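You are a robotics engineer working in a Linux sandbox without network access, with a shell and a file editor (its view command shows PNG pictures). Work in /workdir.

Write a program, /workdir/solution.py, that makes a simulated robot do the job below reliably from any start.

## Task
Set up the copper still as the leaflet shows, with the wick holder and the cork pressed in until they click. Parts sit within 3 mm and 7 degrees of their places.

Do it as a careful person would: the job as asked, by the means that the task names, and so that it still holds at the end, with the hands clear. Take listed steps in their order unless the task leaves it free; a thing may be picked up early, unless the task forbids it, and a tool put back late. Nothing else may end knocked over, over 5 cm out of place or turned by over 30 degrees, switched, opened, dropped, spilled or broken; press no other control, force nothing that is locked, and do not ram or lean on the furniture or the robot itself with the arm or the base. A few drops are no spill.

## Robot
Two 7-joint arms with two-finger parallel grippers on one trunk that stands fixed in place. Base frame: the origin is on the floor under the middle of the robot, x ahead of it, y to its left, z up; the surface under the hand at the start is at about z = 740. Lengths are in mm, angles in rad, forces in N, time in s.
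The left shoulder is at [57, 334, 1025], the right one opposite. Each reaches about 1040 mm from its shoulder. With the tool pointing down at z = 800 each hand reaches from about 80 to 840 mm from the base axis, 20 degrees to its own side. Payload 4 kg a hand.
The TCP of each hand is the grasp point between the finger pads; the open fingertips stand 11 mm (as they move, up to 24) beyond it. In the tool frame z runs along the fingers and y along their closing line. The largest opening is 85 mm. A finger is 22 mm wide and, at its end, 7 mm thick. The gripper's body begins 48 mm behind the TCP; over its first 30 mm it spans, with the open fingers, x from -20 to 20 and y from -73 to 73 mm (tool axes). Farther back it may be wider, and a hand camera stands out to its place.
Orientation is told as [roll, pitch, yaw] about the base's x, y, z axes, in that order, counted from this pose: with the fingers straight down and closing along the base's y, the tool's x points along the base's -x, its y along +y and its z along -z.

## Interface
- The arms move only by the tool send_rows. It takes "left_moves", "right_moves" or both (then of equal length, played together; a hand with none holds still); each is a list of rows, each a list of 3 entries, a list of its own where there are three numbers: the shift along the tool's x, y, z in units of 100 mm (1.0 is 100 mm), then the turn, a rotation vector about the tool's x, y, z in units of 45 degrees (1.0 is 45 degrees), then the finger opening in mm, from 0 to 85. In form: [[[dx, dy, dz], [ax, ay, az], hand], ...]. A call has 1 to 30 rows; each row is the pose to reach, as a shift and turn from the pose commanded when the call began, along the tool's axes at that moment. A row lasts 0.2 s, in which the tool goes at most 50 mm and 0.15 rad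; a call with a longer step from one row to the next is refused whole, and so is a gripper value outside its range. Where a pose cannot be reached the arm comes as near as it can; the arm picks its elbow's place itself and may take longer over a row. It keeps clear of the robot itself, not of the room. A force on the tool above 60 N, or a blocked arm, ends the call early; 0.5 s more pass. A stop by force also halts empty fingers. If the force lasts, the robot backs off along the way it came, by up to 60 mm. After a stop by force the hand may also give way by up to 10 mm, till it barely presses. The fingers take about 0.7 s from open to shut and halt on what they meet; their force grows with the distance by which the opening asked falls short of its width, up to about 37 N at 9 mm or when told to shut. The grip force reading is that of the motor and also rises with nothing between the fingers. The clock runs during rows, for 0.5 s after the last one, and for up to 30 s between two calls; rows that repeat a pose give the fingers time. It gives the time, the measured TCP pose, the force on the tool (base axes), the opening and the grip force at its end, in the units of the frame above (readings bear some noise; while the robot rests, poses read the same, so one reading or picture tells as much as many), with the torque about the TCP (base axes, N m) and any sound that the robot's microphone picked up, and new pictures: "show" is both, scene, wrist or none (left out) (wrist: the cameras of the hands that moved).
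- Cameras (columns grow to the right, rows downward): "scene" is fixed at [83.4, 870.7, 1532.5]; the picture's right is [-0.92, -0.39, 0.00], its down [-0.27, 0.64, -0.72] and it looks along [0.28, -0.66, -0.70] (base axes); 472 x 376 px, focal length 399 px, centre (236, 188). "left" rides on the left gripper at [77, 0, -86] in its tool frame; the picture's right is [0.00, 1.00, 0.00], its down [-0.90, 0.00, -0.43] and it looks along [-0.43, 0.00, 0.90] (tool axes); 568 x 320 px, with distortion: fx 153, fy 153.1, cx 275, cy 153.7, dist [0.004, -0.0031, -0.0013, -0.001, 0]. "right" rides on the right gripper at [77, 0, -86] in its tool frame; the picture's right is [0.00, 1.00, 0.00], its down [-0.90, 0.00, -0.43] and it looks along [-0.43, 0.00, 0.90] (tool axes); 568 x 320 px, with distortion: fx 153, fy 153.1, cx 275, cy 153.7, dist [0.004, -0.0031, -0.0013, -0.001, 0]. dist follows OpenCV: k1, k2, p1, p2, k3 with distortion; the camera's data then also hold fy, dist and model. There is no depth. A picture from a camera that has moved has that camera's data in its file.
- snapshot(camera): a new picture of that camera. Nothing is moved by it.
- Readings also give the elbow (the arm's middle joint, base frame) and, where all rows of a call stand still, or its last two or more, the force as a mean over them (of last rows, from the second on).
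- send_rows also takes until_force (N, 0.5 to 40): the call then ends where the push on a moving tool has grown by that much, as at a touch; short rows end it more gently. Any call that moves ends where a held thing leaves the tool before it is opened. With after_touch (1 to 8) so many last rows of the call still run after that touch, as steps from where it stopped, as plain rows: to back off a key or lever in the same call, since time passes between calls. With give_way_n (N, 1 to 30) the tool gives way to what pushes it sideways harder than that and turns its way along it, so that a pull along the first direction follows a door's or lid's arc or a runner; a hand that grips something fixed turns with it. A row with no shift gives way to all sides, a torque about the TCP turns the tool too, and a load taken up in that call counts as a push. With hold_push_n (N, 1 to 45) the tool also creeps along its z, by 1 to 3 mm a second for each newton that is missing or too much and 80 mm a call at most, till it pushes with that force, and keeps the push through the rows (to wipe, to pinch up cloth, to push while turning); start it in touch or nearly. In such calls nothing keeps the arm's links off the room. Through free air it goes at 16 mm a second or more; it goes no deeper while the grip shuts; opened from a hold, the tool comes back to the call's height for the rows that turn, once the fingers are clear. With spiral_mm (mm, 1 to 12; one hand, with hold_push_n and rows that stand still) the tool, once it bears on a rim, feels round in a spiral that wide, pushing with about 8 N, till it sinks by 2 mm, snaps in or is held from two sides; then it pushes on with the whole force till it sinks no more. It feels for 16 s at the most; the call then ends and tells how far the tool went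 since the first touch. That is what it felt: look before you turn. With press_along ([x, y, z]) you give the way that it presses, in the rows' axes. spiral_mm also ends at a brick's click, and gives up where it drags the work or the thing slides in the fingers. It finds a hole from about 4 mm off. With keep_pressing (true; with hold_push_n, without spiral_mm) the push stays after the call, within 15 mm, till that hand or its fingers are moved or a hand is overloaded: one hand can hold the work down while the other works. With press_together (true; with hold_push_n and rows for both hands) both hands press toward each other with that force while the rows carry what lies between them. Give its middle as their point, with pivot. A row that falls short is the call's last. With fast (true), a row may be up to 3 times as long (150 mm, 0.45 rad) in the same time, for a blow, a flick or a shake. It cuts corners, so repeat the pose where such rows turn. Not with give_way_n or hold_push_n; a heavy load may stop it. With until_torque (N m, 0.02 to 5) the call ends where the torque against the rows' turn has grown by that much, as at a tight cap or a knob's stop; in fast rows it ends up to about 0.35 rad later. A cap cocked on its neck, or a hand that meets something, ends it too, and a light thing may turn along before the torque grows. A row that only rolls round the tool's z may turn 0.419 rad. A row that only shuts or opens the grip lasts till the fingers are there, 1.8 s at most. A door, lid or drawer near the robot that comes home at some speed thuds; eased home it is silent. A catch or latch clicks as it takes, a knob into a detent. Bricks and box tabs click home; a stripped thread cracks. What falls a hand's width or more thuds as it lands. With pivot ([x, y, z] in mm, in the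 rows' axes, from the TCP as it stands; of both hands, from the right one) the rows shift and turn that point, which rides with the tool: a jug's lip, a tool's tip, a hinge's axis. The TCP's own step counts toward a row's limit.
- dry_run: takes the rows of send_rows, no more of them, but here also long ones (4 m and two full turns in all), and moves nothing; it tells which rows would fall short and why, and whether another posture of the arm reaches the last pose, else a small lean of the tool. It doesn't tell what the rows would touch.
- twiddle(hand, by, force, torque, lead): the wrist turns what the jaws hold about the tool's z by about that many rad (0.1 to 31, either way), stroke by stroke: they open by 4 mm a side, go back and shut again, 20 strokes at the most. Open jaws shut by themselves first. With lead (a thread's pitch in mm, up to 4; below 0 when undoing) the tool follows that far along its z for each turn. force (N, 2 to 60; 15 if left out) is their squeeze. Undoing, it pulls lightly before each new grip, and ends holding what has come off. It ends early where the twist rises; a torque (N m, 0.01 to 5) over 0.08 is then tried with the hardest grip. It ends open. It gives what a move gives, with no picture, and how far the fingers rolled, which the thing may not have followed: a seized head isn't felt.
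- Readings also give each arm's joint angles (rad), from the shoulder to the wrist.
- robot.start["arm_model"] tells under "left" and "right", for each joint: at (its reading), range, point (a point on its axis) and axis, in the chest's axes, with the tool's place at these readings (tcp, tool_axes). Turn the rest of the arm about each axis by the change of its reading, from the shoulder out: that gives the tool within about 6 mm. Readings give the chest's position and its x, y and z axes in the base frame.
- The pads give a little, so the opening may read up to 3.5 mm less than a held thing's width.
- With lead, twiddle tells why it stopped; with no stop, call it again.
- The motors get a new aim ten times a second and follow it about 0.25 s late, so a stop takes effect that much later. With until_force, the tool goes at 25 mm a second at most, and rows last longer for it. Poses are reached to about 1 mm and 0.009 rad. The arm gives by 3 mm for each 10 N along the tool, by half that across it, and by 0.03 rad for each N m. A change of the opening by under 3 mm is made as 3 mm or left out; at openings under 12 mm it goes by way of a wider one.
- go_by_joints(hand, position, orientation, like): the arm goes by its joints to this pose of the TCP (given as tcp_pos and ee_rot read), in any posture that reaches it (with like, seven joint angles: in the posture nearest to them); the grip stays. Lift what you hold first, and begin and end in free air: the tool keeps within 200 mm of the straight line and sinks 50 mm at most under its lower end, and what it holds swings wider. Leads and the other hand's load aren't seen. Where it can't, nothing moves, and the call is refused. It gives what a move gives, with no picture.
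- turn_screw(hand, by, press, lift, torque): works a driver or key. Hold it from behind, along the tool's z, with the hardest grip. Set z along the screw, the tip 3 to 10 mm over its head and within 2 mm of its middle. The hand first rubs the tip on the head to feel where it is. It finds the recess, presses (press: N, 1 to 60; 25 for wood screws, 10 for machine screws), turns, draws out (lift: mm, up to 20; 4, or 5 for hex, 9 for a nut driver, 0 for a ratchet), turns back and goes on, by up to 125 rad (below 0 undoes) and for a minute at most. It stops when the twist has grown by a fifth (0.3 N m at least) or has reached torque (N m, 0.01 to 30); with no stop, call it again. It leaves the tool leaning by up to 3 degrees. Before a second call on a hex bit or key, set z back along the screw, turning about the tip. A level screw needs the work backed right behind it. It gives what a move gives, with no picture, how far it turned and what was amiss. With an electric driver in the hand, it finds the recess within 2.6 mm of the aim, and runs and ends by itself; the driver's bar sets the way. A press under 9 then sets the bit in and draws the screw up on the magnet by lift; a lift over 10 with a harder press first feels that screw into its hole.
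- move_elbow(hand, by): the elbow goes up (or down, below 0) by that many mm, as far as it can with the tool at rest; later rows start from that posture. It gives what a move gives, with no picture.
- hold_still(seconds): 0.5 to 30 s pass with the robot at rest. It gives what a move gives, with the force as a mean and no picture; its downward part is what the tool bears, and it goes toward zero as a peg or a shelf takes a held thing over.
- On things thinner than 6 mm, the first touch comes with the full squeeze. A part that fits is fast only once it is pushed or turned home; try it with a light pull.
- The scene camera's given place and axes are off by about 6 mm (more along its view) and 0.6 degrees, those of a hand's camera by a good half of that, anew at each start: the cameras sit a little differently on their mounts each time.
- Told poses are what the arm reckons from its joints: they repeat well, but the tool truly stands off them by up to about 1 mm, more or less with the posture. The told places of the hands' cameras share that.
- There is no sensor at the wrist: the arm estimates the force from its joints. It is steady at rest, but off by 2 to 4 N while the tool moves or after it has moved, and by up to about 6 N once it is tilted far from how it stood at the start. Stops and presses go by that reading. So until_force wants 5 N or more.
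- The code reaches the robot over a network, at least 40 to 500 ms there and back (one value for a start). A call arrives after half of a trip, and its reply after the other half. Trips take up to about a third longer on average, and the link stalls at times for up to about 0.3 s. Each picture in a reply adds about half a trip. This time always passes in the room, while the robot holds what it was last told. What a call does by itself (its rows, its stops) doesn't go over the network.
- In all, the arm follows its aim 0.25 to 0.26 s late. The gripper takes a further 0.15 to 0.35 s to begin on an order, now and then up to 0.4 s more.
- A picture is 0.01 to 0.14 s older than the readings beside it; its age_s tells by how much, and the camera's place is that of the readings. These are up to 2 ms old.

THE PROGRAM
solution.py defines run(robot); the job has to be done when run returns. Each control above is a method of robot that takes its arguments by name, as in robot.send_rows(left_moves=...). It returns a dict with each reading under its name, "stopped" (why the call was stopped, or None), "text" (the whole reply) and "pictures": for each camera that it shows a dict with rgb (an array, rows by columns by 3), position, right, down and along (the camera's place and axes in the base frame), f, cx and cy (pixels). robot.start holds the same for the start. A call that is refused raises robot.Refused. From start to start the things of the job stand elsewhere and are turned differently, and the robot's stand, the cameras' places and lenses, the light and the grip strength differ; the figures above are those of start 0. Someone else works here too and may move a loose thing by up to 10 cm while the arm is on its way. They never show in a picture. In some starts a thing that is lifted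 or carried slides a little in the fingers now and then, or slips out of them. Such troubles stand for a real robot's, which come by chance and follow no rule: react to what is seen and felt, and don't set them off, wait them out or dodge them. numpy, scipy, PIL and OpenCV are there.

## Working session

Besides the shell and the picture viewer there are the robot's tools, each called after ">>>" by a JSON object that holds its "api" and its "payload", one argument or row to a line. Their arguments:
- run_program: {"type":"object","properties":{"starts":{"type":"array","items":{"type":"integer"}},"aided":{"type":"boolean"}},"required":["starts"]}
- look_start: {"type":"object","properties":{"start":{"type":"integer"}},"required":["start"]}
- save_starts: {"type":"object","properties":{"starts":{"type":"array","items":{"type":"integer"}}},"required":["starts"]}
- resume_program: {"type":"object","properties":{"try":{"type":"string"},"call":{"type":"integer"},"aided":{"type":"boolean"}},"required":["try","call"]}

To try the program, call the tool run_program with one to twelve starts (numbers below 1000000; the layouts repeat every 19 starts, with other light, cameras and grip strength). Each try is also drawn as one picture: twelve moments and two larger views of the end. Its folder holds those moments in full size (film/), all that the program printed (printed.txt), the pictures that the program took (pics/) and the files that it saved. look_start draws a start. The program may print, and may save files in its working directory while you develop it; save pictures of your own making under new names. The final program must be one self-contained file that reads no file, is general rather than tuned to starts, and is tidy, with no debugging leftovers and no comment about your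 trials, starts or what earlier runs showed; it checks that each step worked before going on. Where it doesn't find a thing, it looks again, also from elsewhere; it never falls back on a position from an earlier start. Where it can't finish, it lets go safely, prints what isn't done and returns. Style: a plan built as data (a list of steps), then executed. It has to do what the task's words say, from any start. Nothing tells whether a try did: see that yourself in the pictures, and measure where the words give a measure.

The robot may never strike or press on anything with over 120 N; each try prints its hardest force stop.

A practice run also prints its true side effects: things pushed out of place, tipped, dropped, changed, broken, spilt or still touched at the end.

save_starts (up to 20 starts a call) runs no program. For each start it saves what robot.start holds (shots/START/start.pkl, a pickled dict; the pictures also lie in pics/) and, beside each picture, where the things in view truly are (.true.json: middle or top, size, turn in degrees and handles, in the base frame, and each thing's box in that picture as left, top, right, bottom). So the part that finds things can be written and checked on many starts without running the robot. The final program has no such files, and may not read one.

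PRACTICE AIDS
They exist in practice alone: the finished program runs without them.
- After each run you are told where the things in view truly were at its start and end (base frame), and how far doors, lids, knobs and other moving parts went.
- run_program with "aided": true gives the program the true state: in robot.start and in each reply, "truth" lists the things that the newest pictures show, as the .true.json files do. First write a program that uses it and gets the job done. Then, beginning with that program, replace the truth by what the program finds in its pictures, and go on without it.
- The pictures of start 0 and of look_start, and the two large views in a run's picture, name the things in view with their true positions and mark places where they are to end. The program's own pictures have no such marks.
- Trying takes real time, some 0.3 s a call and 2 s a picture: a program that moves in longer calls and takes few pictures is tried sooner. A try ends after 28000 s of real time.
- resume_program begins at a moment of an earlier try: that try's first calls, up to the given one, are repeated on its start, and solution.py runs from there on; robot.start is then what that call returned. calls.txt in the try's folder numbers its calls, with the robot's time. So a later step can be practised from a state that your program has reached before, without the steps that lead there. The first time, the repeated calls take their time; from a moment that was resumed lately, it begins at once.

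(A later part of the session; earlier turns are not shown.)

```bash
cd /workdir && cat src/65_search.py src/70_survey.py
```

```text
# ---------------------------------------------------------------- telling the parts apart

ON_TABLE = np.array([1, 1, 0, 0, 0, 0])
TURNING = np.array([0, 0, 0, 0, 0, 1])
FAINT, LIKELY, SURE, PLAIN = 0.22, 0.33, 0.45, 0.68      # qualities of a match


def home_in(kind, place, shots, hiders, leans=False):
    """From a rough place of a part that rests, or else leans, to the true one; returns the quality (up to 1) and the pose."""
    shape, turns = kind.shape, kind.period_at(place) > 0
    shots = best_views(shots, carry(place, shape.points), 3)
    suits, place = slide(shape, place, shots, 6 + shape.reach / 4, hiders)
    if suits < 0.15:
        return 0.0, place
    if turns:
        centre = carry(place, shape.centre)
        place = max((slide(shape, moved(place, TURNING * yaw * min(0.3, 12 / shape.reach), centre), shots, 5, hiders)
                     for yaw in (-1, -0.5, 0, 0.5, 1)), key=first)[1]
    slack = 4 * ON_TABLE + 0.15 * TURNING * turns + leans * np.array([0, 0, 6, 0.2, 0.2, 0])
    place, support = fit(shape, place, shots, slack, hiders, (4, 3) * leans + (2.5, 2, 1.5, 1, 1))
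    return (support + slide(shape, place, shots, 0, hiders)[0]) / 2, place


def fit_widely(shape, place, shots, hiders, turns, span):
    """Fits a shape to pictures, the first from above.  As like edges lie side by side, it also starts from turns
    and from shifts by up to the span.  Returns the pose, at the height that it had, and the share of edges that fit."""
    middle = carry(place, shape.middle)

    def tried(start):
        found, support = fit(shape, start, shots, (3, 3, 2, 0, 0, 0.1 * turns), hiders)
        ray = carry(found, shape.middle) - shots[0].eye      # a picture tells the way to a thing better than how far it is
        level = shifted(found, ray / ray[2] * (place - found)[2, 3])
        far = np.linalg.norm(carry(level, shape.middle) - middle)
        return support + 0.3 * slide(shape, found, shots, 0, hiders)[0] - 0.06 * far / span, level, support

    ring = [np.array([np.cos(a), np.sin(a), 0, 0, 0, 0]) for a in np.arange(6) * np.pi / 3]
    twists = [TURNING * yaw * min(0.2, 9 / shape.reach) for yaw in (-3, -2, -1, 1, 2, 3) if turns]
    best = tried(place)
    for motions in ([span * way for way in ring], twists, [span / 2 * way for way in ring], twists[2:4]):
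        start = best[1]
        best = max([best, *(tried(moved(start, motion, carry(start, shape.centre))) for motion in motions)], key=first)
    return best[1:]


def ground_at(spot, things):
    """The height of the table at a spot, or of the wooden block that stands there."""
    for thing in wooden_and_other(things)[0]:
        block, local = thing.shape.blocks[0], carry(inverse(thing.pose), spot)
        if (local > block.low)[:2].all() and (local < block.high)[:2].all():
            return TABLE + block.high[2]
    return TABLE


def poses_at(kind, rests, spot, shots, hiders, count=3):
    """The few ways of resting with its centre near a spot that suit the pictures best."""
    shots, tried = best_views(shots, spot + kind.shape.points - kind.shape.centre, 2), []
    for rest in rests:
        for yaw in np.arange(0, kind.period_at(rest) + 0.01, min(0.55, 20 / kind.shape.reach)):
            place = pose(yaw=yaw) @ rest
            place[:3, 3] += np.r_[(spot - carry(place, kind.shape.centre))[:2], ground_at(spot, hiders)]
            tried.append(slide(kind.shape, place, shots, 6 + kind.shape.reach / 3, hiders))
            if len(tried) > 3 and max(tried, key=first)[0] < 0:
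                break
    return [place for _, place in sorted(tried, key=first)[-count:]]


def guesses_for(name, kind, evidence, shots, hiders, anyhow=False):
    """Places where a part may be, in one of its usual rests or else anyhow, as (quality, thing)."""
    places, rests = [], kind.rests if anyhow else kind.usual
    for rest in rests:
        places += [place for score, place in evidence.matches(kind.shape, rest, kind.period_at(rest), 3) if score > 0.04]
    spots = []
    for centre in [carry(place, kind.shape.centre) for place in places] + evidence.spots(2 + anyhow):
        if all(np.linalg.norm((centre - spot)[:2]) > max(12, kind.shape.reach / 2) for spot in spots):
            spots.append(centre)
    if anyhow or kind.shape.reach < 40 and len(rests) > 1:
        places += [place for spot in spots for place in poses_at(kind, rests, spot, shots, hiders)]
    else:
        places += [moved(place, TURNING * np.pi, carry(place, kind.shape.centre))
                   for place in places if kind.period_at(place) > THIRD]
    fits = [home_in(kind, place, shots, hiders) for place in places]
    guesses = [(quality, Thing(name, kind.shape, place)) for quality, place in fits if quality > (FAINT if anyhow else LIKELY)]
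    taken = wooden_and_other(hiders)[1] if anyhow else hiders
    return [guess for guess in guesses if not any(overlap(guess[1], other) for other in taken)]


def lie_of(kind, places, shots, hiders):
    """How a part lies that close views show at about the first of these places, as (quality, pose)."""
    def ranked(starts, leans=False):
        fits = [home_in(kind, start, shots, hiders, leans) for start in starts]
        return sorted((((2 * quality + coincidence(kind.shape, place, shots, hiders)) / 3 - 0.045 * leans, place)
                       for quality, place in fits), key=first, reverse=True)

    spot = carry(places[0], kind.shape.centre)
    found = ranked([*places, *(place for rest in kind.rests for place in poses_at(kind, [rest], spot, shots, hiders, 2))])
    found = ranked([moved(place, TURNING * yaw, carry(place, kind.shape.centre))
                    for _, place in found[:4] for yaw in (0, np.pi)])[0]
    if found[0] < PLAIN:
        spot = carry(found[1], kind.shape.centre)
        leaning = ranked([found[1], places[0], *poses_at(kind, kind.leanings, spot, shots, hiders, 6)], True)[0]
        note("leaning", round(found[0], 2), round(leaning[0], 2))  # DEV
        found = max(found, leaning, key=first)
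    return found


def overlap(one, other):
    """Whether the middle of the smaller of two things lies within the larger one, seen from above."""
    small, large = sorted((one, other), key=lambda thing: thing.shape.reach)
    hull = cv2.convexHull(np.ascontiguousarray(large.body.points[:, :2]))
    return cv2.pointPolygonTest(hull, tuple(map(float, small.middle[:2])), True) > -2


def identify(kinds, evidence, shots, known):
    """Finds parts of these named kinds one by one, the surest first; returns them as (quality, thing)."""
    found, guesses, known = [], {}, list(known)
    while True:
        missing = [name for name in kinds if all(name != thing.name for _, thing in found)]
        for name in missing:
            if name not in guesses:
                guesses[name] = guesses_for(name, kinds[name], evidence, shots, known)
        if not any(guesses[name] for name in missing):
            return found
        found.append(max((guess for name in missing for guess in guesses[name]), key=first))
        known.append(found[-1][1])
        known[-1].q = (found[-1][0], sorted([(round(g[0], 2), g[1].name) for n in missing for g in guesses[n] if overlap(g[1], known[-1]) and (g[1].name != known[-1].name or g[1].pose[:3, 2] @ known[-1].pose[:3, 2] < 0.9 or 'rack' in g[1].name and g[1].pose[:3, 0] @ known[-1].pose[:3, 0] < 0.9)])[-1:])  # DEV
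        evidence.rule_out(evidence.inside(known[-1].body.points))
        guesses = {name: [guess for guess in guesses[name] if not overlap(guess[1], known[-1])] for name in missing}
        if max((guess[0] for rest in guesses.values() for guess in rest), default=0) < SURE + 0.1:
            guesses = {name: rest for name, rest in guesses.items() if rest and max(rest, key=first)[0] > SURE}


def gone_from(shot, thing, hiders):
    """Whether a picture has a good view of a thing's place and does not show it there."""
    points, way = carry(thing.pose, thing.shape.points[::7]), shot.eye - thing.middle
    if np.linalg.norm(way) > 200 + 5 * thing.shape.reach or unit(way)[2] < 0.6:
        return False
    if (shot.sees(shot.project(points)) & ~hidden(points, shot.eye, hiders)).mean() < 0.7:
        return False
    return slide(thing.shape, thing.pose, [shot], 5, hiders)[0] < 0.05


# ---------------------------------------------------------------- getting to know the table

def best_fit(evidence, shots, shape, rest, period, outline=None, count=4):
    """Of a large shape's likeliest places the one where its edges fit best, as (quality, pose)."""
    found = [(0.0, None)]
    for score, place in evidence.matches(shape, rest, period, count):
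        place, support = fit(outline or shape, place, shots, 15 * ON_TABLE + 0.1 * TURNING, spreads=(4, 3, 2, 1.5, 1))
        found.append((score + support, place))
    return max(found, key=lambda pair: pair[0])


class Crew:
    """Both hands, and what is known of the room."""

    def __init__(self, robot):
        self.link = Link(robot)
        self.hands = [Hand(self.link, "left"), Hand(self.link, "right")]
        self.hands[0].other, self.hands[1].other = self.hands[::-1]
        self.room = None
        self.fitted = []           # the parts that sit on the board
        self.unracked = set()      # those that have left their racks
        self.doubted = set()       # those that have been given up for lost before
        self.haunts = {}           # for a part, the holes that it may have fallen into
        self.chance = np.random.default_rng(0)

    def others(self, thing):
        return [other for other in self.room.things.values() if other is not thing]

    def nearest(self, point):
        return sorted(self.hands, key=lambda hand: np.linalg.norm(point[:2] - hand.chain.shoulder[:2]))

    def overview(self):
        """Finds the table, the leaflet and the board from high above."""
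        shots = [hand.look() for hand in self.hands]
        for hand in self.hands:
            hand.settle_elbow(hand.home)
            shots.append(hand.look())
        for slant in (0.6, 0.9, 0.3):
            self.know_table(Evidence(shots, (0, -1000), (1400, 1100), 6, 0).table())
            middle = self.room.table.mean(0)
            for hand in self.hands:
                shots.append(hand.look_at(np.r_[middle + (120, 130 * hand.side), TABLE + 60], 450, slant, -0.4 * hand.side))
            evidence = Evidence(shots, (0, -1000), (1400, 1100), 6, 110)
            self.know_table(evidence.table())
            evidence.rule_out(~evidence.inside(self.room.table))
            upright, leaflet = best_fit(evidence, shots, LEAFLET_FOOT, pose(yaw=-0.7) @ LEAFLET_REST, 1.4, LEAFLET)
            flat, board = best_fit(evidence, shots, BOARD, np.eye(4), 2 * np.pi)
            note("overview", self.room.table.min(0).round(), self.room.table.max(0).round(), round(upright, 2), leaflet[:2, 3].round(), round(flat, 2), board[:2, 3].round(), round(np.degrees(yaw_of(board))))  # DEV
            if min(upright, flat) > 0.55:
                self.room.add(Thing("leaflet", LEAFLET, leaflet, 8))
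                self.room.add(Thing("board", BOARD, board))
                self.room.floor = TABLE + TALLEST
                return
        raise Trouble("the board or the leaflet is not to be seen")

    def know_table(self, table):
        if table is None:
            raise Trouble("the table is not to be seen")
        self.room = Room(table)
        for hand in self.hands:
            hand.room = self.room

    def move_board(self, place):
        """The board is at this place, and with it all that sits on it."""
        board, place = self.room.things["board"], pose((*place[:2, 3], TABLE), yaw=yaw_of(place))
        for thing in (self.room.things[name] for name in self.fitted):
            thing.put(place @ inverse(board.pose) @ thing.pose)
        board.put(place)

    def find_board(self, hand):
        """Finds the board anew, from high above."""
        board = self.room.things["board"]
        shots = [hand.look_at(board.middle, 420, slant) for slant in (0.0, 0.5)]
        evidence = Evidence(shots, board.middle[:2] - 330, board.middle[:2] + 330, 6, 110)
        quality, place = best_fit(evidence, shots, BOARD, np.eye(4), WHOLE)
        note("seek", "board", round(quality, 2), place[:2, 3] - board.pose[:2, 3]) if place is not None else 0  # DEV
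        if quality < 0.55:
            raise Trouble("the board is not to be seen")
        self.move_board(place @ pose(yaw=np.pi * (place[:3, 0] @ board.pose[:3, 0] < 0)))

    def calibrate(self, hand):
        """Corrects how the hand's camera sits, by views of the board from several sides."""
        board = self.room.things["board"]
        for more in (0, 0.3, -0.3):
            bearing = np.arctan2(*(board.middle - hand.chain.shoulder)[1::-1]) + more
            shots = [hand.look_at(board.middle, 210, slant, bearing + hand.side * yaw)
                     for yaw, slant in ((0.6, 0.7), (1.6, 0.15), (3.0, 0.0), (4.4, 0.3), (5.5, 0.55))]
            fits = []
            for flip in (0, np.pi):
                hand.mount.fix = np.eye(4)
                place, support = fit(BOARD, board.pose @ pose(yaw=flip), shots, 10 * ON_TABLE + 0.05 * TURNING,
                                     mount=hand.mount, spreads=(9, 7, 6, 5, 4, 3, 2, 1.5, 1, 1, 0.7))
                fits.append((support, place, hand.mount.fix))
            support, place, hand.mount.fix = max(fits, key=first)
            note("calibrate", [round(f[0], 2) for f in fits], place[:2, 3].round(1), hand.mount.fix[:3, 3].round(1), np.degrees(turn_vector(hand.mount.fix[:3, :3])).round(2))  # DEV
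            if support > 0.5:
                self.move_board(place)
                return shots
            hand.mount.fix = np.eye(4)
            self.find_board(hand)
        raise Trouble(f"the {hand.name} camera's views of the board do not agree")

    def scan(self, hand, scatter=0.0):
        """Pictures from above of the hand's half of the table, from places that are scattered by so much."""
        low, high = self.room.table.min(0), self.room.table.max(0)
        leaflet, shots = self.room.things["leaflet"], []
        for column, y in enumerate((low[1] + high[1]) / 2 + hand.side * np.array([95, 290, 485])):
            for x in (low[0] + np.array([90, 275, 460]))[::1 if column % 2 else -1]:
                target = np.r_[(x, y) + self.chance.uniform(-scatter, scatter, 2), TABLE + 20]
                behind, beside, _ = carry(inverse(pose(leaflet.pose[:3, 3], yaw=yaw_of(leaflet.pose))), target)
                if abs(beside) < 210 and behind > -40:
                    target[0] -= behind + 40
                shots.append(hand.look_at(target, 235))
        return shots

    def recognise(self, shots, anyhow, low=(0, -2000), high=(2000, 2000)):
        """Enters those of the missing things that these pictures show within a stretch of the table:
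        in their usual rests, or else lying anyhow, which takes a close look."""
        room, known = self.room, self.room.things.values()
        evidence = Evidence(shots, np.maximum(low, room.table.min(0) - (50, 0)), np.minimum(high, room.table.max(0)),
                            2.5, TALLEST, known, room.table)
        if not anyhow:
            evidence.rule_out(evidence.inside(room.things["board"].body.points))
        racks = {name: racked(name, self.unracked) for name in room.missing if name in RACKS}
        for _, whole in identify(racks, evidence, shots, known):
            rack, parts = RACKS[whole.name]
            room.add(Thing(whole.name, rack, whole.pose))
            for name in sorted(parts.keys() - self.unracked):
                room.add(Thing(name, KINDS[name].shape, whole.pose @ pose(parts[name])))
        loose = {name: KINDS[name] for name in room.missing if name in KINDS}
        if not anyhow:
            for _, thing in identify(loose, evidence, shots, known):
                room.add(thing)
            return
        guesses, tried = [], []
        for name, kind in loose.items():
            guesses += guesses_for(name, kind, evidence, shots, known, True)
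            fits = [home_in(kind, place, shots, known) for place in self.haunts.get(name, ())]
            guesses += [(quality, Thing(name, kind.shape, place)) for quality, place in fits if quality > LIKELY]
        for _, thing in sorted(guesses, key=first, reverse=True):
            settled = [other for other in tried if other.name == thing.name or other in known]
            if thing.name in room.missing and len(tried) < 3 * len(loose) and not any(overlap(thing, o) for o in settled):
                note("seek", thing.name, round(_, 2), thing.middle, np.degrees(tilt_of(thing.pose)).round())  # DEV
                tried.append(thing)
                with contextlib.suppress(Trouble):
                    self.examine(thing)

    def examine(self, thing):
        """Looks at a part from close by and from several sides to tell how it lies."""
        hand, kind = self.nearest(thing.middle)[0], KINDS[thing.name]
        bearing = np.arctan2(*(thing.middle - hand.chain.shoulder)[1::-1]) + self.chance.uniform(-0.4, 0.4)
        shots = [hand.look_at(thing.middle, 110 + thing.shape.reach, slant, bearing + hand.side * yaw)
                 for slant, yaw in ((0.65, 0.7), (0.0, 2.0), (0.65, 3.6))]
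        haunts = [place for place in self.haunts.get(thing.name, ())
                  if np.linalg.norm(carry(place, thing.shape.middle) - thing.middle) < thing.shape.reach]
        quality, place = lie_of(kind, [thing.pose, *haunts], shots, self.others(thing))
        note("examine", thing.name, round(quality, 2), carry(place, thing.shape.middle), "moved", carry(place, thing.shape.middle) - thing.middle, "tilt", np.degrees([tilt_of(thing.pose), tilt_of(place), np.arccos(min(1, place[:3, 2] @ thing.pose[:3, 2]))]).round(), show=[(thing.name, place)], shots=3, before=thing.pose)  # DEV
        if quality < SURE - 0.03:
            self.room.lose(thing)
            raise Trouble(f"the {thing.name} is not where it seemed to be")
        thing.put(place)
        self.room.add(thing)

    def rack_of(self, name):
        """The name of the rack that a part still stands in, or else its own."""
        return next((rack for rack, (_, parts) in RACKS.items() if name in parts.keys() - self.unracked), name)

    def lose(self, thing):
        """Gives a thing up for lost; the first time, together with the rack that it stands in."""
        if thing.name in self.doubted:
            self.unracked.add(thing.name)
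        self.doubted.add(thing.name)
        whole = self.room.things[self.rack_of(thing.name)]
        for name in [name for name in self.room.things if self.rack_of(name) == whole.name]:
            del self.room.things[name]
        self.room.lose(whole)

    def take_stock(self, shots):
        """Gives up for lost what one of these pictures shows not to be in its place on the table."""
        for name in [name for name in [*RACKS, *LOOSE] if name not in [*self.fitted, *self.doubted]]:
            thing = self.room.things.get(name)
            if thing and any(gone_from(shot, thing, self.others(thing)) for shot in shots):
                self.lose(thing)

    def seek(self):
        """Looks for the missing things: round where they were, then all over the table."""
        room = self.room
        for name, around in list(room.missing.items()):
            if around is None or name not in room.missing:
                continue
            hand, bearing = self.nearest(around)[0], self.chance.uniform(0, WHOLE)
            offsets = [(0, 0, 0), *(turn(UP * bearing) @ offset for offset in thirds(80))]
            shots = [hand.look_at(np.r_[(around + offset)[:2], TABLE + 20], 235) for offset in offsets]
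            self.take_stock(shots)
            self.recognise(shots, True, around[:2] - 220, around[:2] + 220)
        for scatter in (30, 60):
            if room.missing:
                self.recognise([shot for hand in self.hands for shot in self.scan(hand, scatter)], True)
        note("TROUBLE", "not found", *room.missing) if room.missing else 0  # DEV
        room.missing, room.floor = {}, TABLE + 15

    def survey(self):
        """Finds all that is on the table."""
        self.overview()
        shots = [shot for hand in self.hands[::-1] for shot in self.calibrate(hand) + self.scan(hand)]
        self.room.missing = dict.fromkeys([*RACKS, *LOOSE])
        self.recognise(shots, False)
        self.take_stock(shots)
```

```bash
cd /workdir && cat ed.py && cat t78.py && cat t74.py && cat st.py && cat all24.sh && cat t24.py
```

```text
def sub(f,a,b,n=1):
    f='/workdir/src/'+f if not f.startswith(('/','dev')) else f
    s=open(f).read();assert s.count(a)>=1,(f,a);open(f,'w').write(s.replace(a,b) if n==0 else s.replace(a,b,n))
def cut(f,a,b,new):
    f='/workdir/src/'+f
    s=open(f).read();i=s.index(a);j=s.index(b,i+1) if b else len(s);open(f,'w').write(s[:i]+new+s[j:])
from st import *
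f,c=crew_at('017_start207',683);f2,c2=prep(17)
for n in('coil','pipe','pipe rack','leaflet','board'):
    a,b=c.room.things[n],c2.room.things[n];print(n,a.middle.round(1),b.middle.round(1),np.degrees(turn_vector(a.pose[:3,:3]@b.pose[:3,:3].T)).round(1),a.pose[:3,2].round(2))
for cc in(c,c2):
    th=cc.room.things['coil']
    for n in('pipe','pipe rack','leaflet'): print(n,cKDTree(cc.room.things[n].body.points).query(th.body.points)[0].min().round(1),end=' ')
    t=time.time()
    try: w,fin=cc.outline_way(th,step_of('coil'));print(w.cost,fin,w.hand.name,w.hold.width,w.hold.pivot,w.start.cost,w.start.opening,np.degrees(np.pi-tilt_of(w.start.place@w.hold.tool)))
    except Trouble as e: print(e)
    print(time.time()-t)
# fallen parts on the fake robot: python3 t74.py seed regex
from t24 import *
import re
seed=int(sys.argv[1]);rng=np.random.default_rng(seed);nt.loud=False
for i,st in enumerate(PLAN):
  if not re.search(sys.argv[2],st.part) or st.part in LEGS[1:]: continue
  kind=KINDS[st.part]
  for rest in kind.rests[1:]:
    k=int(rng.integers(19));f,c=prep(k);R=c.room
    for s in PLAN[:i]: R.things[s.part].put(c.nominal(s.part));c.fitted.append(s.part);c.unracked.add(s.part)
    th=R.things[st.part];c.unracked.add(st.part);tree=cKDTree(np.vstack([b.points[:,:2] for b in R.bodies([th])]));o=th.middle.copy()
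    while 1:
        P=pose(yaw=rng.uniform(0,WHOLE))@rest;P=shifted(P,np.r_[o[:2]+rng.normal(0,50,2)-carry(P,th.shape.centre)[:2],TABLE]);th.put(P)
        d=tree.query(th.body.points[:,:2])[0].min()
        if d>3 and R.wall_clearance(th.body.points)>0 and th.middle[0]>R.table[:,0].min()+15: break
    nt.log=[];t=time.time();ok='ok'
    try: c.carry_out(st)
    except (Trouble,KeyError) as e: ok='FAILED'
    print(st.part,round(np.degrees(np.arctan2(rest[2,1],rest[2,2]))),'L%d gap %.0f wall %.0f'%(k,d,R.wall_clearance(carry(P,th.shape.points))),ok,'%.0fs'%(time.time()-t),*dict.fromkeys(nt.log),flush=True)
# a Builder on the fake robot in the state of a note of a run
from t24 import *
from nv import shape_of
def crew_at(run,n0):
    log=readlog(run);n=0
    for name,k,r in log:
        if name=='note':
            if k['state']: st=k['state']
            if n>=n0: break
        else: n+=name!='start'
    f,c=prep(int(run.split('start')[1])%19);s=f.start=log[0][2];f.r.update(s);f.r['stopped']=None
    for h in c.hands:
        h.chain=f.ch[h.name]=Chain(s['arm_model'][h.name],np.array(s['chest position']));h.settle_elbow(h.home)
    c.know_table(st['table']);R=c.room;R.floor=TABLE+15
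    for nm,p in st['things'].items(): R.add(Thing(nm,shape_of(nm),p,8*(nm=='leaflet')))
    for s in PLAN:
        if s.part in R.things and np.linalg.norm((R.things[s.part].pose-c.nominal(s.part))[:3,3])<6: c.fitted.append(s.part);c.unracked.add(s.part)
    return f,c
step_of=lambda n:next(s for s in PLAN if s.part==n)
export OMP_NUM_THREADS=1 OPENBLAS_NUM_THREADS=1; (timeout 1500 python3 t24.py 0 1 2 3 4 5 6 7 8 > o1.txt 2>&1 &  timeout 1500 python3 t24.py 9 10 11 12 13 14 15 16 17 18 > o2.txt 2>&1; wait); cat o1.txt o2.txt
# dry run of motion on the fake robot (no vision)
from t20 import *
import vt,fake,t20
G=Builder.carry_out.__globals__
G['fit']=lambda shape,place,*a,**k:(place,.7);G['fit_widely']=lambda shape,place,*a,**k:(place,.7);G['home_in']=lambda kind,place,*a,**k:(.7,place);G['slip_of']=lambda *a:None;G['gone_from']=lambda *a:False
G['Shot']=lambda pic,tool,gap,mount,h:type('S',(),{'tool':tool})
def settle(kind,P):
    sh=kind.shape;c=carry(P,sh.centre)
    if any(abs(r[2,:3]-P[2,:3]).max()<.02 for r in kind.rests) or not kind.period and any(abs(tilt_of(r)-tilt_of(P))<.02 for r in kind.rests): return P
    if kind.period: 
        if tilt_of(P)<kind.brink: r=kind.rests[0]
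        else: r=min(kind.rests[1:],key=lambda r:abs(tilt_of(r)-tilt_of(P)))
    else:
        t=tilt_of(P);h=lambda t:carry(tipped(sh,t),sh.centre)[2];d=.02 if h(t+.02)<h(t) else -.02
        while h(t+d)<h(t): t+=d
        r=min(kind.rests,key=lambda r:abs(tilt_of(r)-t))
    Q=pose(yaw=np.arctan2(P[1,2],P[0,2])-np.arctan2(r[1,2],r[0,2]))@r
    return shifted(Q,np.r_[(c-carry(Q,sh.centre))[:2],TABLE])
G['lie_of']=lambda kind,places,*a:(.7,settle(kind,places[0]))
def nt(*a,**k):
    if a[0]=='STEP': nt.s=a[1]
    if a[0]=='plan': nt.log.append(f"{a[1]}[{a[3].sum():.1f} {a[5][0]:.0f}/{a[5][1]:.0f} w{a[7]:.0f}]")
    if a[0]=='plan' and nt.loud and (a[1] and nt.s!='wick holder' or nt.s=='coil' or a[3].sum()>6): print('  ',nt.s,nt.log[-1])
    if a[0]=='TROUBLE':
        import traceback;e=a[1];nt.n+=1;nt.log.append(str(e))
        if nt.loud: print('  ',nt.s,*a[1:],[(x.name,x.lineno) for x in traceback.extract_tb(e.__traceback__)][2:] if isinstance(e,Exception) else '')
    if nt.n>2: raise KeyError
nt.loud=True;nt.log=[]
G['note']=nt
G['said']=lambda r:''
def prep(k):
    f,c=setup(k);c.__class__=Builder;c.plan=None;c.relayed=set();nt.n=0
    f.r['left_force']=f.r['right_force']=[0,0,0];f.r['stopped']=None;f.r['left_torque']=f.r['right_torque']=[0,0,0]
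    for h in c.hands: h.settle_elbow(h.home)
    def pick(thing,plan): f.width=plan.hold.width;Builder.pick(c,thing,plan)
    def lower(hand,tool,depth,enough,beyond=5): hand.feel_to(tool,5,9);c.link.clicks+=k%2;return 0
    def press(hand,thing): Builder.press(c,hand,thing);c.link.clicks+=1
    c.pick=pick;c.lower=lower;c.press=press
    return f,c
if __name__=='__main__':
  for k in map(int,sys.argv[1:]):
    f,c=prep(k);t=time.time()
    try:
        for st in PLAN: c.carry_out(st)
        c.withdraw()
    except (Trouble,KeyError) as e: print('  ',st.part,'FAILED',[h.aim[:3,3].round() for h in c.hands])
    print(k,f.n,'calls',round(f.t),'sim s',round(time.time()-t),'cpu','elbow',getattr(f,'elb',0),flush=True)
```

```bash
cd /workdir && cat src/30_camera.py src/40_find.py
```

```text
# ---------------------------------------------------------------- pictures

GAMMA = 2.2


@dataclass
class Mount:
    """What has to be added to the told place and axes of a hand camera (in its own axes)."""
    fix: np.ndarray = field(default_factory=lambda: np.eye(4))


class Shot:
    """A picture of a hand camera, freed of distortion, with what maps between it and the room."""

    def __init__(self, picture, tool, gap, mount, holding=False):
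        self.tool, self.mount = tool, mount
        axes = np.array([picture["right"], picture["down"], picture["along"]], float).T
        self.told = pose(picture["position"], Rotation.from_matrix(axes).as_matrix())
        self.lens = np.array([[picture["f"], 0, picture["cx"] - 0.5],      # whole numbers are the pixels' middles here
                              [0, picture.get("fy", picture["f"]), picture["cy"] - 0.5], [0, 0, 1]], float)
        self.size = picture["rgb"].shape[1::-1]
        maps = cv2.initUndistortRectifyMap(self.lens, np.array(picture.get("dist", np.zeros(5)), float), None,
                                           self.lens, self.size, cv2.CV_32FC2)[0]
        self.rgb = sample(np.ascontiguousarray(picture["rgb"]), maps, cv2.INTER_CUBIC)
        boxes = np.vstack([finger_boxes(gap), HAND_BOXES[:1]])
        if holding:      # as little as may be is left out next to what is held
            boxes[:5, 0, 1], boxes[5:10, 1, 1] = boxes[:5, 0, 1].clip(gap / 2), boxes[5:10, 1, 1].clip(None, -gap / 2)
            boxes[10, 1, 0] = 24
        self.blind = ((maps < 2) | (maps > np.subtract(self.size, 3))).any(2)
        self.blind |= self.cover(carry(tool, corners(boxes)), 0 if holding else 2)

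    @cached_property
    def materials(self):
        return materials_in(self)

    @cached_property
    def light(self):
        """The picture in amounts of light, in which a blurred edge lies where the sharp one does."""
        return cv2.GaussianBlur((self.rgb.astype(np.float32) / 255) ** GAMMA, (0, 0), 0.6)

    @cached_property
    def grain(self):
        """How plain an edge there is at each pixel, as a vector at twice the angle of its normal."""
        gx, gy = [cv2.Sobel(self.light, cv2.CV_32F, *order, scale=1 / 8) for order in ((1, 0), (0, 1))]
        xx, yy, xy = (gx * gx).sum(2), (gy * gy).sum(2), (gx * gy).sum(2)
        usual = 0.5 * (xx + yy) + 0.7 * cv2.GaussianBlur(xx + yy, (0, 0), 1.5) + faint(self.light) ** 2 / 4
        return np.dstack([xx - yy, 2 * xy]) / usual[..., None] * ~self.blind[..., None]

    @property
    def camera(self):
        return self.told @ self.mount.fix

    @property
    def eye(self):
        return self.camera[:3, 3]

    @property
    def matrix(self):
        return self.lens @ inverse(self.camera)[:3]

    def project(self, points):
        """Pixels of points in the room; points that are not in front land far outside."""
        matrix = self.matrix
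        flat = points @ matrix[:, :3].T + matrix[:, 3]
        return flat[..., :2] / np.maximum(flat[..., 2:], 1e-2)

    def rays(self, pixels):
        return unit((pixels @ np.eye(2, 3) + UP) @ (self.camera[:3, :3] @ np.linalg.inv(self.lens)).T)

    def sees(self, pixels):
        u, v = np.moveaxis(np.round(pixels).astype(int), -1, 0)
        inside = (u >= 0) & (u < self.size[0]) & (v >= 0) & (v < self.size[1])
        return inside & ~self.blind[np.where(inside, v, 0), np.where(inside, u, 0)]

    def cover(self, clouds, margin):
        """The pixels that the convex hulls of these clouds of points take up."""
        mask = np.zeros(self.size[::-1], np.uint8)
        for cloud in clouds:
            cloud = cloud[carry(inverse(self.camera), cloud)[:, 2] > 8]
            if len(cloud):
                cv2.fillConvexPoly(mask, cv2.convexHull(np.round(self.project(cloud)).astype(np.int32)), 1)
        return cv2.dilate(mask, np.ones((2 * margin + 1,) * 2, np.uint8)) > 0


def faint(light):
    """The step in light that makes a faint edge at these colours."""
    grey = np.maximum(light.mean(-1), 0.004)
    return GAMMA * grey * (0.1 + 0.024 * grey ** (-1 / GAMMA))


def disc(radius):
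    return cv2.getStructuringElement(cv2.MORPH_ELLIPSE, (2 * int(radius + 0.5) + 1,) * 2)


def sample(image, pixels, how=cv2.INTER_LINEAR):
    return cv2.remap(image, pixels.astype(np.float32), None, how, borderMode=cv2.BORDER_REPLICATE)


# ---------------------------------------------------------------- fitting shapes to edges

NARROW = (3, 2, 1.5, 1, 1)      # how far from the outline edges are sought, round by round (pixels)
WIDE = (7, 5, 4, *NARROW)


def hidden(points, eye, things):
    """Which points lie behind one of these things."""
    distances, rays = np.linalg.norm(points - eye, axis=1), unit(points - eye)
    behind = np.zeros(len(points), bool)
    for thing in things:
        close = np.linalg.norm(np.cross(rays, thing.middle - eye), axis=1) < thing.shape.reach
        if close.any():
            met = thing.shape.cast(carry(inverse(thing.pose), eye), rays[close] @ thing.pose[:3, :3])[0]
            behind[close] |= met < distances[close] - 1.5
    return behind


def edges_near(shot, shape, place, spread, hiders=()):
    """For the shape's outline in one picture: its points in the room, their normals in the picture,
    how far along these the likeliest edge lies (pixels), how strong it is, and how plain it should be."""
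    eye = carry(inverse(place), shot.eye)
    step = 2.0 * np.linalg.norm(eye - shape.middle) / shot.lens[0, 0]
    points, ways, plain = shape.outline(eye, place[2, :3], max(step, shape.reach / 60))
    points, ways = carry(place, points), ways @ place[:3, :3].T
    keep = shot.sees(shot.project(points)) & (points[:, 2] > TABLE + 0.5)
    keep &= ~hidden(points, shot.eye, hiders)
    points, ways, plain = points[keep], ways[keep], plain[keep]
    pixels = shot.project(points)
    if not len(points):
        return points, pixels, plain, plain, plain
    normals = unit(shot.project(points + 0.1 * ways) - pixels)[:, ::-1] * [1, -1]
    offsets = np.arange(-2.5 * spread - 1, 2.5 * spread + 1.01, 0.25)
    colours = sample(shot.light, pixels[:, None] + offsets[:, None] * normals[:, None], cv2.INTER_CUBIC)
    slope = np.linalg.norm(colours[:, 4:] - colours[:, :-4], axis=2)
    before, here, after = slope[:, :-2], slope[:, 1:-1], slope[:, 2:]
    peak = (here >= before) & (here > after)
    found = offsets[3:-3] + 0.125 * (after - before) / np.maximum(2 * here - before - after, 1e-3)
    strength = here ** 2 / (here ** 2 + faint(colours[:, 3:-3]) ** 2)
    liking = peak * strength * np.exp(-0.5 * (found / spread) ** 2)
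    best = np.arange(len(points)), liking.argmax(1)
    return points, normals, np.where(peak[best], found[best], 0), (peak * strength)[best], plain


def moved(place, motion, centre):
    """The pose after a shift motion[:3] and a turn motion[3:] about the centre."""
    rotation = turn(motion[3:])
    return pose(centre + rotation @ (place[:3, 3] - centre) + motion[:3], rotation @ place[:3, :3])


def pixel_rates(shot, points, normals, centre):
    """How fast each point moves along its normal with the six parts of a motion about the centre."""
    here = shot.project(points)
    rates = np.stack([((shot.project(points + 0.01 * e) - here) * normals).sum(1) * 100 for e in np.eye(3)], 1)
    return np.hstack([rates, np.cross(points - centre, rates)])


def fit(shape, place, shots, slack, hiders=(), spreads=NARROW, frame=None, mount=None):
    """Moves a shape till its outline lies on the pictures' edges; returns its pose and the share of
    the outline that does.  slack: how far it is likely to be off along and about the axes of the frame
    (the room's if left out).  With a mount, the camera's seat on the hand is corrected as well."""
    axes, centre = (np.eye(3), carry(place, shape.middle)) if frame is None else (frame[:3, :3], frame[:3, 3])
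    slack = np.r_[slack, [8, 8, 8, 0.01, 0.01, 0.01] if mount else np.zeros(6)]
    to_room = np.kron(np.eye(2), axes)
    state, support = np.zeros(12), 0.0
    for spread in spreads:
        now = moved(place, to_room @ (state * slack)[:6], centre)
        normal, pull, found, count = np.eye(12), -state, 0.0, 1e-9
        for shot in shots:
            points, normals, misses, trust, plain = edges_near(shot, shape, now, spread, hiders)
            rates = np.hstack([pixel_rates(shot, points, normals, centre) @ to_room,
                               -pixel_rates(shot, points, normals, shot.eye) @ np.kron(np.eye(2), shot.camera[:3, :3])])
            rates *= slack
            weights = (trust * plain) ** 2 / (1 + (misses / (0.7 * spread)) ** 2)
            normal, pull = normal + rates.T @ (rates * weights[:, None]), pull + rates.T @ (weights * misses)
            found, count = found + (trust * np.exp(-0.5 * misses ** 2)) @ plain ** 2, count + plain @ plain
        change = np.linalg.solve(normal, pull)
        state, support = state + change, found / count
        if mount:
            mount.fix = mount.fix @ pose((change * slack)[6:9], turn((change * slack)[9:]))
    return moved(place, to_room @ (state * slack)[:6], centre), support


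# ---------------------------------------------------------------- finding things by their colours

# Per material: mean and spread of brightness, redness and blueness (logarithmic, against the table's green).
TINTS = [(GREEN, (-0.15, 0.00, 0.00), (0.55, 0.06, 0.06)),
         (WOOD, (0.42, 0.54, -0.08), (0.30, 0.06, 0.06)),
         (WOOD, (0.70, 0.51, -0.17), (0.22, 0.07, 0.05)),
         (COPPER, (0.15, 0.93, -0.35), (0.55, 0.15, 0.13)),
         (COPPER, (-0.75, 1.60, -0.25), (0.50, 0.45, 0.25)),
         (BRASS, (0.25, 0.54, -0.65), (0.55, 0.12, 0.28)),
         (IRON, (-0.75, 0.27, 0.18), (0.40, 0.09, 0.08)),
         (STEEL, (0.62, 0.31, 0.21), (0.35, 0.06, 0.06)),
         (WHITE, (1.38, 0.33, 0.26), (0.27, 0.06, 0.06)),
         (BLUE, (-0.40, -0.06, 1.10), (0.50, 0.16, 0.32)),
         (PURPLE, (0.05, 0.45, 0.73), (0.35, 0.08, 0.17)),
         (HOLE, (-1.50, 0.45, -0.25), (0.45, 0.50, 0.60))]


def materials_in(shot):
    """For each pixel, how much it looks like each material (0 to 255)."""
    logs = np.log(shot.rgb.astype(np.float32) + 6)
    red, green, blue = np.moveaxis(logs, -1, 0)
    table = (green - red > 0.12) & (green - blue > 0.08) & ~shot.blind
    logs -= np.median(logs[table if table.sum() > 200 else ~shot.blind], axis=0)
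    tint = logs @ np.array([[1 / 3, 1, 0], [1 / 3, -1, -1], [1 / 3, 0, 1]], np.float32)
    tint[shot.rgb.min(2) > 243] = (1.15, 0.33, 0.25)      # glare
    likeness = np.zeros((*green.shape, HOLE + 1), np.float32)
    for material, mean, spread in TINTS:
        away = (tint - np.float32(mean)) / np.float32(spread)
        likeness[..., material] += (1 + np.einsum("ijk,ijk->ij", away, away) / 4) ** -3
    likeness /= likeness.sum(2, keepdims=True) + 0.01
    likeness[..., COPPER] += 0.5 * likeness[..., HOLE]
    likeness[..., [STEEL, WHITE]] += 0.5 * likeness[..., [WHITE, STEEL]]
    return (255 * likeness).astype(np.uint8)


@lru_cache(maxsize=None)
def top_view(shape, rest):
    """Points on what shows of a resting shape from above and on the table round it,
    with their materials and their shares in the whole."""
    rest = np.reshape(rest, (4, 4))
    cloud = carry(rest, shape.points)
    low, high = cloud.min(0)[:2], cloud.max(0)[:2]
    step = max(1.0, (high - low).max() / 150)
    rim = int(np.ceil(max(6.0, shape.reach / 12) / step))
    ticks = [np.arange(a - step * (rim + 1), b + step * (rim + 2), step) for a, b in zip(low, high)]
    grid = np.stack(np.meshgrid(*ticks, [0.0], indexing="ij"), -1).reshape(-1, 3)
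    eye = np.array([*(low + high) / 2, 2e4])
    rays = unit(grid - eye)
    distance, faces = shape.cast(carry(inverse(rest), eye), rays @ rest[:3, :3])
    material = shape.materials[faces]
    solid = (material >= 0).reshape(len(ticks[0]), -1).astype(np.uint8)
    gaps = cv2.distanceTransform(1 - solid, cv2.DIST_L2, 3).ravel()
    grid[material >= 0] = (eye + rays * np.where(material >= 0, distance, 0)[:, None])[material >= 0]
    material[(gaps > rim / 3) & (gaps <= rim)] = GREEN
    chosen, shares = [], []
    for m in np.unique(material[material >= 0]):
        every = np.flatnonzero(material == m)
        some = np.random.default_rng(0).permutation(every)[:90]
        chosen += list(some)
        shares += [(1 if m == GREEN else len(every) / solid.sum()) / len(some)] * len(some)
    return grid[chosen], material[chosen], np.array(shares)


def wooden_and_other(things):
    """The things that a part may lie on as on the table, and the rest."""
    return [thing for thing in things if thing.shape.wooden], [thing for thing in things if not thing.shape.wooden]


def slide(shape, place, shots, span, hiders=()):
    """Shifts a shape over the table, by the span at most, to where the pictures' colours suit it best:
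    its own within its outline, the ground's round it.  Returns how well they do (up to 1) and the pose."""
    ticks = np.linspace(-span, span, 11 if span else 1)
    shifts = np.stack(np.meshgrid(ticks, ticks, [0.0]), -1).reshape(-1, 1, 3)
    sums, weights = np.outer((0, 5.0), np.ones(len(shifts))), np.full((2, len(shifts)), 8.0)
    wooden, other = wooden_and_other(hiders)
    for shot in shots:
        wood = shot.cover([thing.body.points[::9] for thing in wooden], 0)
        flat = shot.project(carry(place, shape.points[::5]))
        low, high = np.clip([flat.min(0), flat.max(0)], -100, 700)
        step = max(np.sqrt(np.prod(high - low + 1)) / 19, 1)
        rim = 1.4 * step + 3
        grid = np.stack(np.meshgrid(*[np.arange(a - rim, b + rim + 1, step) for a, b in zip(low, high)]), -1)
        rays = shot.rays(grid.reshape(-1, 2))
        distance, faces = shape.cast(carry(inverse(place), shot.eye), rays @ place[:3, :3])
        solid, material = faces >= 0, shape.materials[faces]
        gaps = step * cv2.distanceTransform((~solid).reshape(grid.shape[:2]).astype(np.uint8), cv2.DIST_L2, 3).ravel()
        points = shot.eye + rays * np.where(solid, distance, np.linalg.norm(carry(place, shape.middle) - shot.eye))[:, None]
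        clear = ~hidden(points, shot.eye, wooden)
        clear &= ~hidden(np.where(solid[:, None], points, shot.eye + 2000 * rays), shot.eye, other)
        clear &= (material != STEEL) | ~mirrors_table(
            rays @ place[:3, :3], shape.normals(carry(inverse(place), points), faces), place[2, :3])
        own = np.setdiff1d(material, (-1, HOLE))
        for k, chosen in enumerate((clear & solid, clear & (gaps > 2.2) & (gaps < rim))):
            pixels = shot.project(points[chosen] + shifts)
            seen = shot.sees(pixels)
            u, v = np.moveaxis(np.round(pixels).astype(int) * seen[..., None], -1, 0)
            shown = shot.materials[v, u] / np.float32(255)
            shown[..., GREEN] += wood[v, u] * shown[..., WOOD]
            shown[..., WOOD] *= ~wood[v, u]
            if k:
                suits = 0.6 * shown[..., GREEN] + 0.4 * (1 - shown[..., own].max(2, initial=0))
            else:
                suits = 0.4 * (1 - shown[..., GREEN]) + 0.6 * shown[:, np.arange(chosen.sum()), material[chosen]]
            sums[k], weights[k] = sums[k] + (suits * seen).sum(1), weights[k] + seen.sum(1)
    scores = (sums / weights).sum(0) - 1
    return scores.max(), shifted(place, shifts[scores.argmax(), 0])


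def coincidence(shape, place, shots, hiders):
    """How far a shape's silhouette coincides with what stands out from the table round it (up to 1)."""
    both, either, offsets = 0.0, 1.0, shape.points[::5] - shape.centre
    for shot in shots:
        around = shot.cover([carry(place, shape.centre + 1.2 * np.vstack([offsets, -offsets]))], 3) & ~shot.blind
        v, u = np.nonzero(around)
        v, u = [index[::1 + len(v) // 2000] for index in (v, u)]
        rays = shot.rays(np.c_[u, v])
        clear = ~hidden(shot.eye + 2000 * rays, shot.eye, hiders)
        solid = shape.cast(carry(inverse(place), shot.eye), rays @ place[:3, :3])[1] >= 0
        other = shot.materials[v, u, GREEN] < 60
        both, either = both + (solid & other & clear).sum(), either + ((solid | other) & clear).sum()
    return both / either


def agreement(shot, shape, places):
    """How well a picture's edges and colours agree with a held shape at each of these places,
    of which the first is the expected one."""
    flat = shot.project(np.vstack([carry(place, shape.points[::9]) for place in places[::3]]))
    low, high = np.clip([flat.min(0) - 2, flat.max(0) + 2], 0, shot.size)
    step = max(np.sqrt(np.prod(high - low + 1)) / 45, 1)
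    grid = np.stack(np.meshgrid(*[np.arange(a, b, step) for a, b in zip(low, high)]), -1).reshape(-1, 2)
    grid = grid[shot.sees(grid)]
    rays, shown, sums = shot.rays(grid), shot.materials[tuple(np.round(grid).astype(int).T[::-1])] / 255, []
    for place in places:
        eye = carry(inverse(place), shot.eye)
        step = max(1.5 * np.linalg.norm(eye - shape.middle) / shot.lens[0, 0], shape.reach / 40)
        points, ways, plain = shape.outline(eye, place[2, :3], step)
        pixels = shot.project(carry(place, points))
        u, v = unit(shot.project(carry(place, points + 0.1 * ways)) - pixels).T
        edges = (sample(shot.grain, pixels[None])[0] * np.c_[v * v - u * u, -2 * u * v]).sum(1)
        weights = shot.sees(pixels) * np.maximum(plain, 0.5) * (0.1 + np.abs(u))
        faces = shape.cast(eye, rays @ place[:3, :3])[1]
        solid = faces >= 0
        colours = shown[solid, shape.materials[faces[solid]]] - 2 * shown[solid, GREEN]
        sums.append(((edges - 0.1) @ weights, (colours - 0.15).sum(), weights.sum() + 3, solid.sum() + 10))
    sums = np.array(sums)
    return (sums[:, :2] / sums[0, 2:]).sum(1)


def slip_of(shot, shape, place, pivot, pull):
    """The pose of a held shape if a picture shows that it has slid between the pads, along an earlier
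    pull or straight down, or that its weight has swung it about the pivot; else None."""
    centre, axis = carry(place, pivot), shot.tool[:3, 1]
    lever = np.linalg.norm(shape.points - pivot, axis=1).max()
    ways = [unit(way - axis * (axis @ way)) for way in np.linspace(pull, -UP, 1 + int(3 * abs(1 + pull[2]) ** 0.5))]
    tried = [(0.0, shifted(place, way * by)) for way in ways for by in (0, -1, 1, -2, 2, 3)]
    tried += [(0.05, shifted(place, way * by)) for way in ways for by in range(4, 15)]
    if np.linalg.norm(np.cross(carry(place, shape.centre) - centre, axis)) > 20:
        tried += [(0.3, moved(place, np.r_[0, 0, 0, axis * sign * by], centre)) for sign in (-1, 1)
                  for by in np.arange(4.5 / min(lever, 40), 0.5 + lever / 150, min(0.06, 2 / lever))]
    doubts, places = zip(*tried)
    scores = agreement(shot, shape, places) - doubts
    best = scores.argmax()
    note("slip", round(scores[np.array(doubts) > 0].max() - scores[np.array(doubts) == 0].max(), 2), (inverse(place) @ places[best])[:3, 3], np.degrees(turn_vector(places[best][:3, :3] @ place[:3, :3].T) @ axis).round()) if doubts[best] else 0  # DEV
    return places[best] if doubts[best] else None


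def best_views(shots, cloud, count):
    """The few pictures that show a cloud of points best: whole, from near and steeply."""
    def worth(shot):
        way = shot.eye - cloud.mean(0)
        return shot.sees(shot.project(cloud[::7])).mean() ** 3 * way[2] ** 2 / np.linalg.norm(way) ** 3
    return sorted(shots, key=worth)[::-1][:count]


class Evidence:
    """Which material the pictures show at each cell of a stretch of the table, level by level.
    Steep and near views count most.  What known things cover in a picture doesn't count,
    but their bare wood counts as table."""

    def __init__(self, shots, low, high, cell, height, known=(), table=None):
        self.low, self.cell, self.rise = np.array(low, float), cell, 2.4 * cell
        self.counts = np.ceil((np.subtract(high, low)) / cell).astype(int)
        views, (wooden, other) = [], wooden_and_other(known)
        covered = [thing.body.points for thing in other]
        covered += [carry(thing.pose, Shape(lathe).points) for thing in wooden for lathe in thing.shape.lathes]
        for shot in shots:
            rays = shot.rays(np.stack(np.meshgrid(*map(np.arange, shot.size)), -1))
            steep, above = np.maximum(-rays[..., 2], 0.01), shot.eye[2] - TABLE
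            weight = steep ** 8 * (300 / above) ** 2
            weight[shot.blind | shot.cover(covered, 1)] = 0
            materials, wood = shot.materials.copy(), shot.cover([thing.body.points for thing in wooden], 1)
            materials[wood, GREEN], materials[wood, WOOD] = materials[wood, GREEN] + materials[wood, WOOD], 0
            if table is not None:      # the walls tell nothing
                lands = shot.eye[:2] + rays[..., :2] * (above / steep)[..., None]
                materials = materials * ((lands > table.min(0) + (-200, 9)) & (lands < table.max(0) - 9)).all(2)[..., None]
            views.append((shot, materials, weight.astype(np.float32)))
        self.levels = np.stack([self._level(views, TABLE + self.rise * k) for k in range(int(height / self.rise) + 2)])
        self.ground = np.ones(self.counts, bool) if table is None else self.inside(table)      # for a thing's middle
        for thing in other:
            self.rule_out(self.inside(thing.body.points))

    def _level(self, views, z):
        total = np.zeros((*self.counts, HOLE + 1), np.float32)
        weights = np.full(self.counts, 1e-4, np.float32)
        for shot, materials, weight in views:
            span = 2.4 * (shot.eye[2] - z) * np.array([[-1], [1]])
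            start, end = np.clip((shot.eye[:2] + span - self.low) / self.cell, 0, self.counts).astype(int)
            if (end > start).all():
                x, y = self.low + start * self.cell
                warp = shot.matrix @ [[0, self.cell, x], [self.cell, 0, y], [0, 0, z], [0, 0, 1]]
                seen, heft = [cv2.warpPerspective(image, warp, tuple(map(int, (end - start)[::-1])),
                                                  flags=cv2.WARP_INVERSE_MAP | cv2.INTER_LINEAR)
                              for image in (materials, weight)]
                window = tuple(map(slice, start, end))
                total[window] += seen * heft[..., None]
                weights[window] += heft
        shares = np.moveaxis(total / weights[..., None], -1, 0) * (100 / 255)
        shares[1:] -= 0.5 * shares[GREEN]
        return shares.astype(np.int8)

    def table(self):
        """The corners of the rectangle round the largest green patch, or None."""
        mask = cv2.morphologyEx((self.levels[0, GREEN] > 50).astype(np.uint8), cv2.MORPH_OPEN, np.ones((3, 3)))
        _, labels, stats, _ = cv2.connectedComponentsWithStats(mask)
        if len(stats) < 2:
            return None
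        cells = np.argwhere(labels == 1 + stats[1:, cv2.CC_STAT_AREA].argmax())
        return self.low + self.cell * cv2.boxPoints(cv2.minAreaRect(cells.astype(np.float32)))

    def inside(self, points):
        """The cells within the convex hull of these points of the room."""
        cells = np.round((points[:, :2] - self.low) / self.cell).astype(np.int32)
        return cv2.fillConvexPoly(np.zeros(self.counts, np.uint8), cv2.convexHull(cells[:, ::-1].copy()), 1) > 0

    def rule_out(self, cells):
        """Nothing more is to be found in these cells."""
        self.levels[:, GREEN, cells] = 80
        self.levels[:, GREEN + 1:, cells] = -50
        self.ground[cells] = False

    def spots(self, count):
        """The middles of the few largest patches on the table that are not green and not yet explained."""
        other = self.levels[1:6, GREEN + 1:].clip(0).sum(1, dtype=np.int16).max(0) > 55
        mask = cv2.morphologyEx((other & self.ground).astype(np.uint8), cv2.MORPH_OPEN, np.ones((3, 3)))
        _, _, stats, middles = cv2.connectedComponentsWithStats(mask)
        width = np.minimum(stats[1:, cv2.CC_STAT_WIDTH], stats[1:, cv2.CC_STAT_HEIGHT])
        return [np.r_[self.low + self.cell * middles[1 + i, ::-1], TABLE + 15] for i in np.argsort(-width)[:count]]

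    def matches(self, shape, rest, period, count):
        """The best few places of a shape that rests so, as (score up to 1, pose).
        period: the turn about the vertical after which it looks the same (0 for any)."""
        points, materials, shares = top_view(shape, tuple(rest.ravel()))
        levels = np.clip(np.round(points[:, 2] / self.rise).astype(int), 0, len(self.levels) - 1)
        main = materials == np.bincount(materials, shares * np.where(materials == HOLE, 0.05, materials != GREEN)).argmax()
        crowd = [np.sort(np.linalg.norm(points[main] - p, axis=1))[:20].sum() for p in points[main]]
        anchor = np.flatnonzero(main)[np.argmin(crowd)]
        stride = 1 + int(shape.reach / 15 / self.cell)
        seeds = cv2.dilate((self.levels[levels[anchor], materials[anchor]] > 25).astype(np.uint8), np.ones((3, 3)))
        seeded = np.argwhere(seeds[::stride, ::stride]) * stride
        steps = np.array([self.counts[1], 1])
        planes = (levels * (HOLE + 1) + materials) * self.counts.prod()
        turns = max(1, int(period * shape.reach / (1.6 * self.cell * stride)))
        parts = np.float32(np.c_[materials == GREEN, materials != GREEN] * shares[:, None] / 100)
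        found = []
        for yaw in np.arange(turns) * period / turns:
            offsets = (points - points[anchor]) @ turn(UP * yaw).T
            middle = np.round(offsets[materials != GREEN, :2].mean(0) / self.cell).astype(int)
            cells = seeded[self.ground.take((seeded + middle) @ steps, mode="clip")]
            picks = (cells @ steps)[:, None] + planes + np.round(offsets[:, :2] / self.cell).astype(int) @ steps
            scores = (self.levels.take(picks, mode="clip") @ parts).clip(0).prod(1)
            origins = self.low + cells * self.cell - (turn(UP * yaw) @ points[anchor])[:2]
            found.append(np.c_[scores, origins, np.full(len(cells), yaw)][np.argsort(-scores)[:400]])
        found, best = np.vstack(found), []
        while len(found) and len(best) < count:
            score, x, y, yaw = found[found[:, 0].argmax()]
            best.append((score, pose((x, y, TABLE), yaw=yaw) @ rest))
            found = found[(np.hypot(*(found[:, 1:3] - (x, y)).T) > max(12, shape.reach / 3))
                          | (abs(wrap(found[:, 3] - yaw, period or 1)) > 0.7)]
        return best
```

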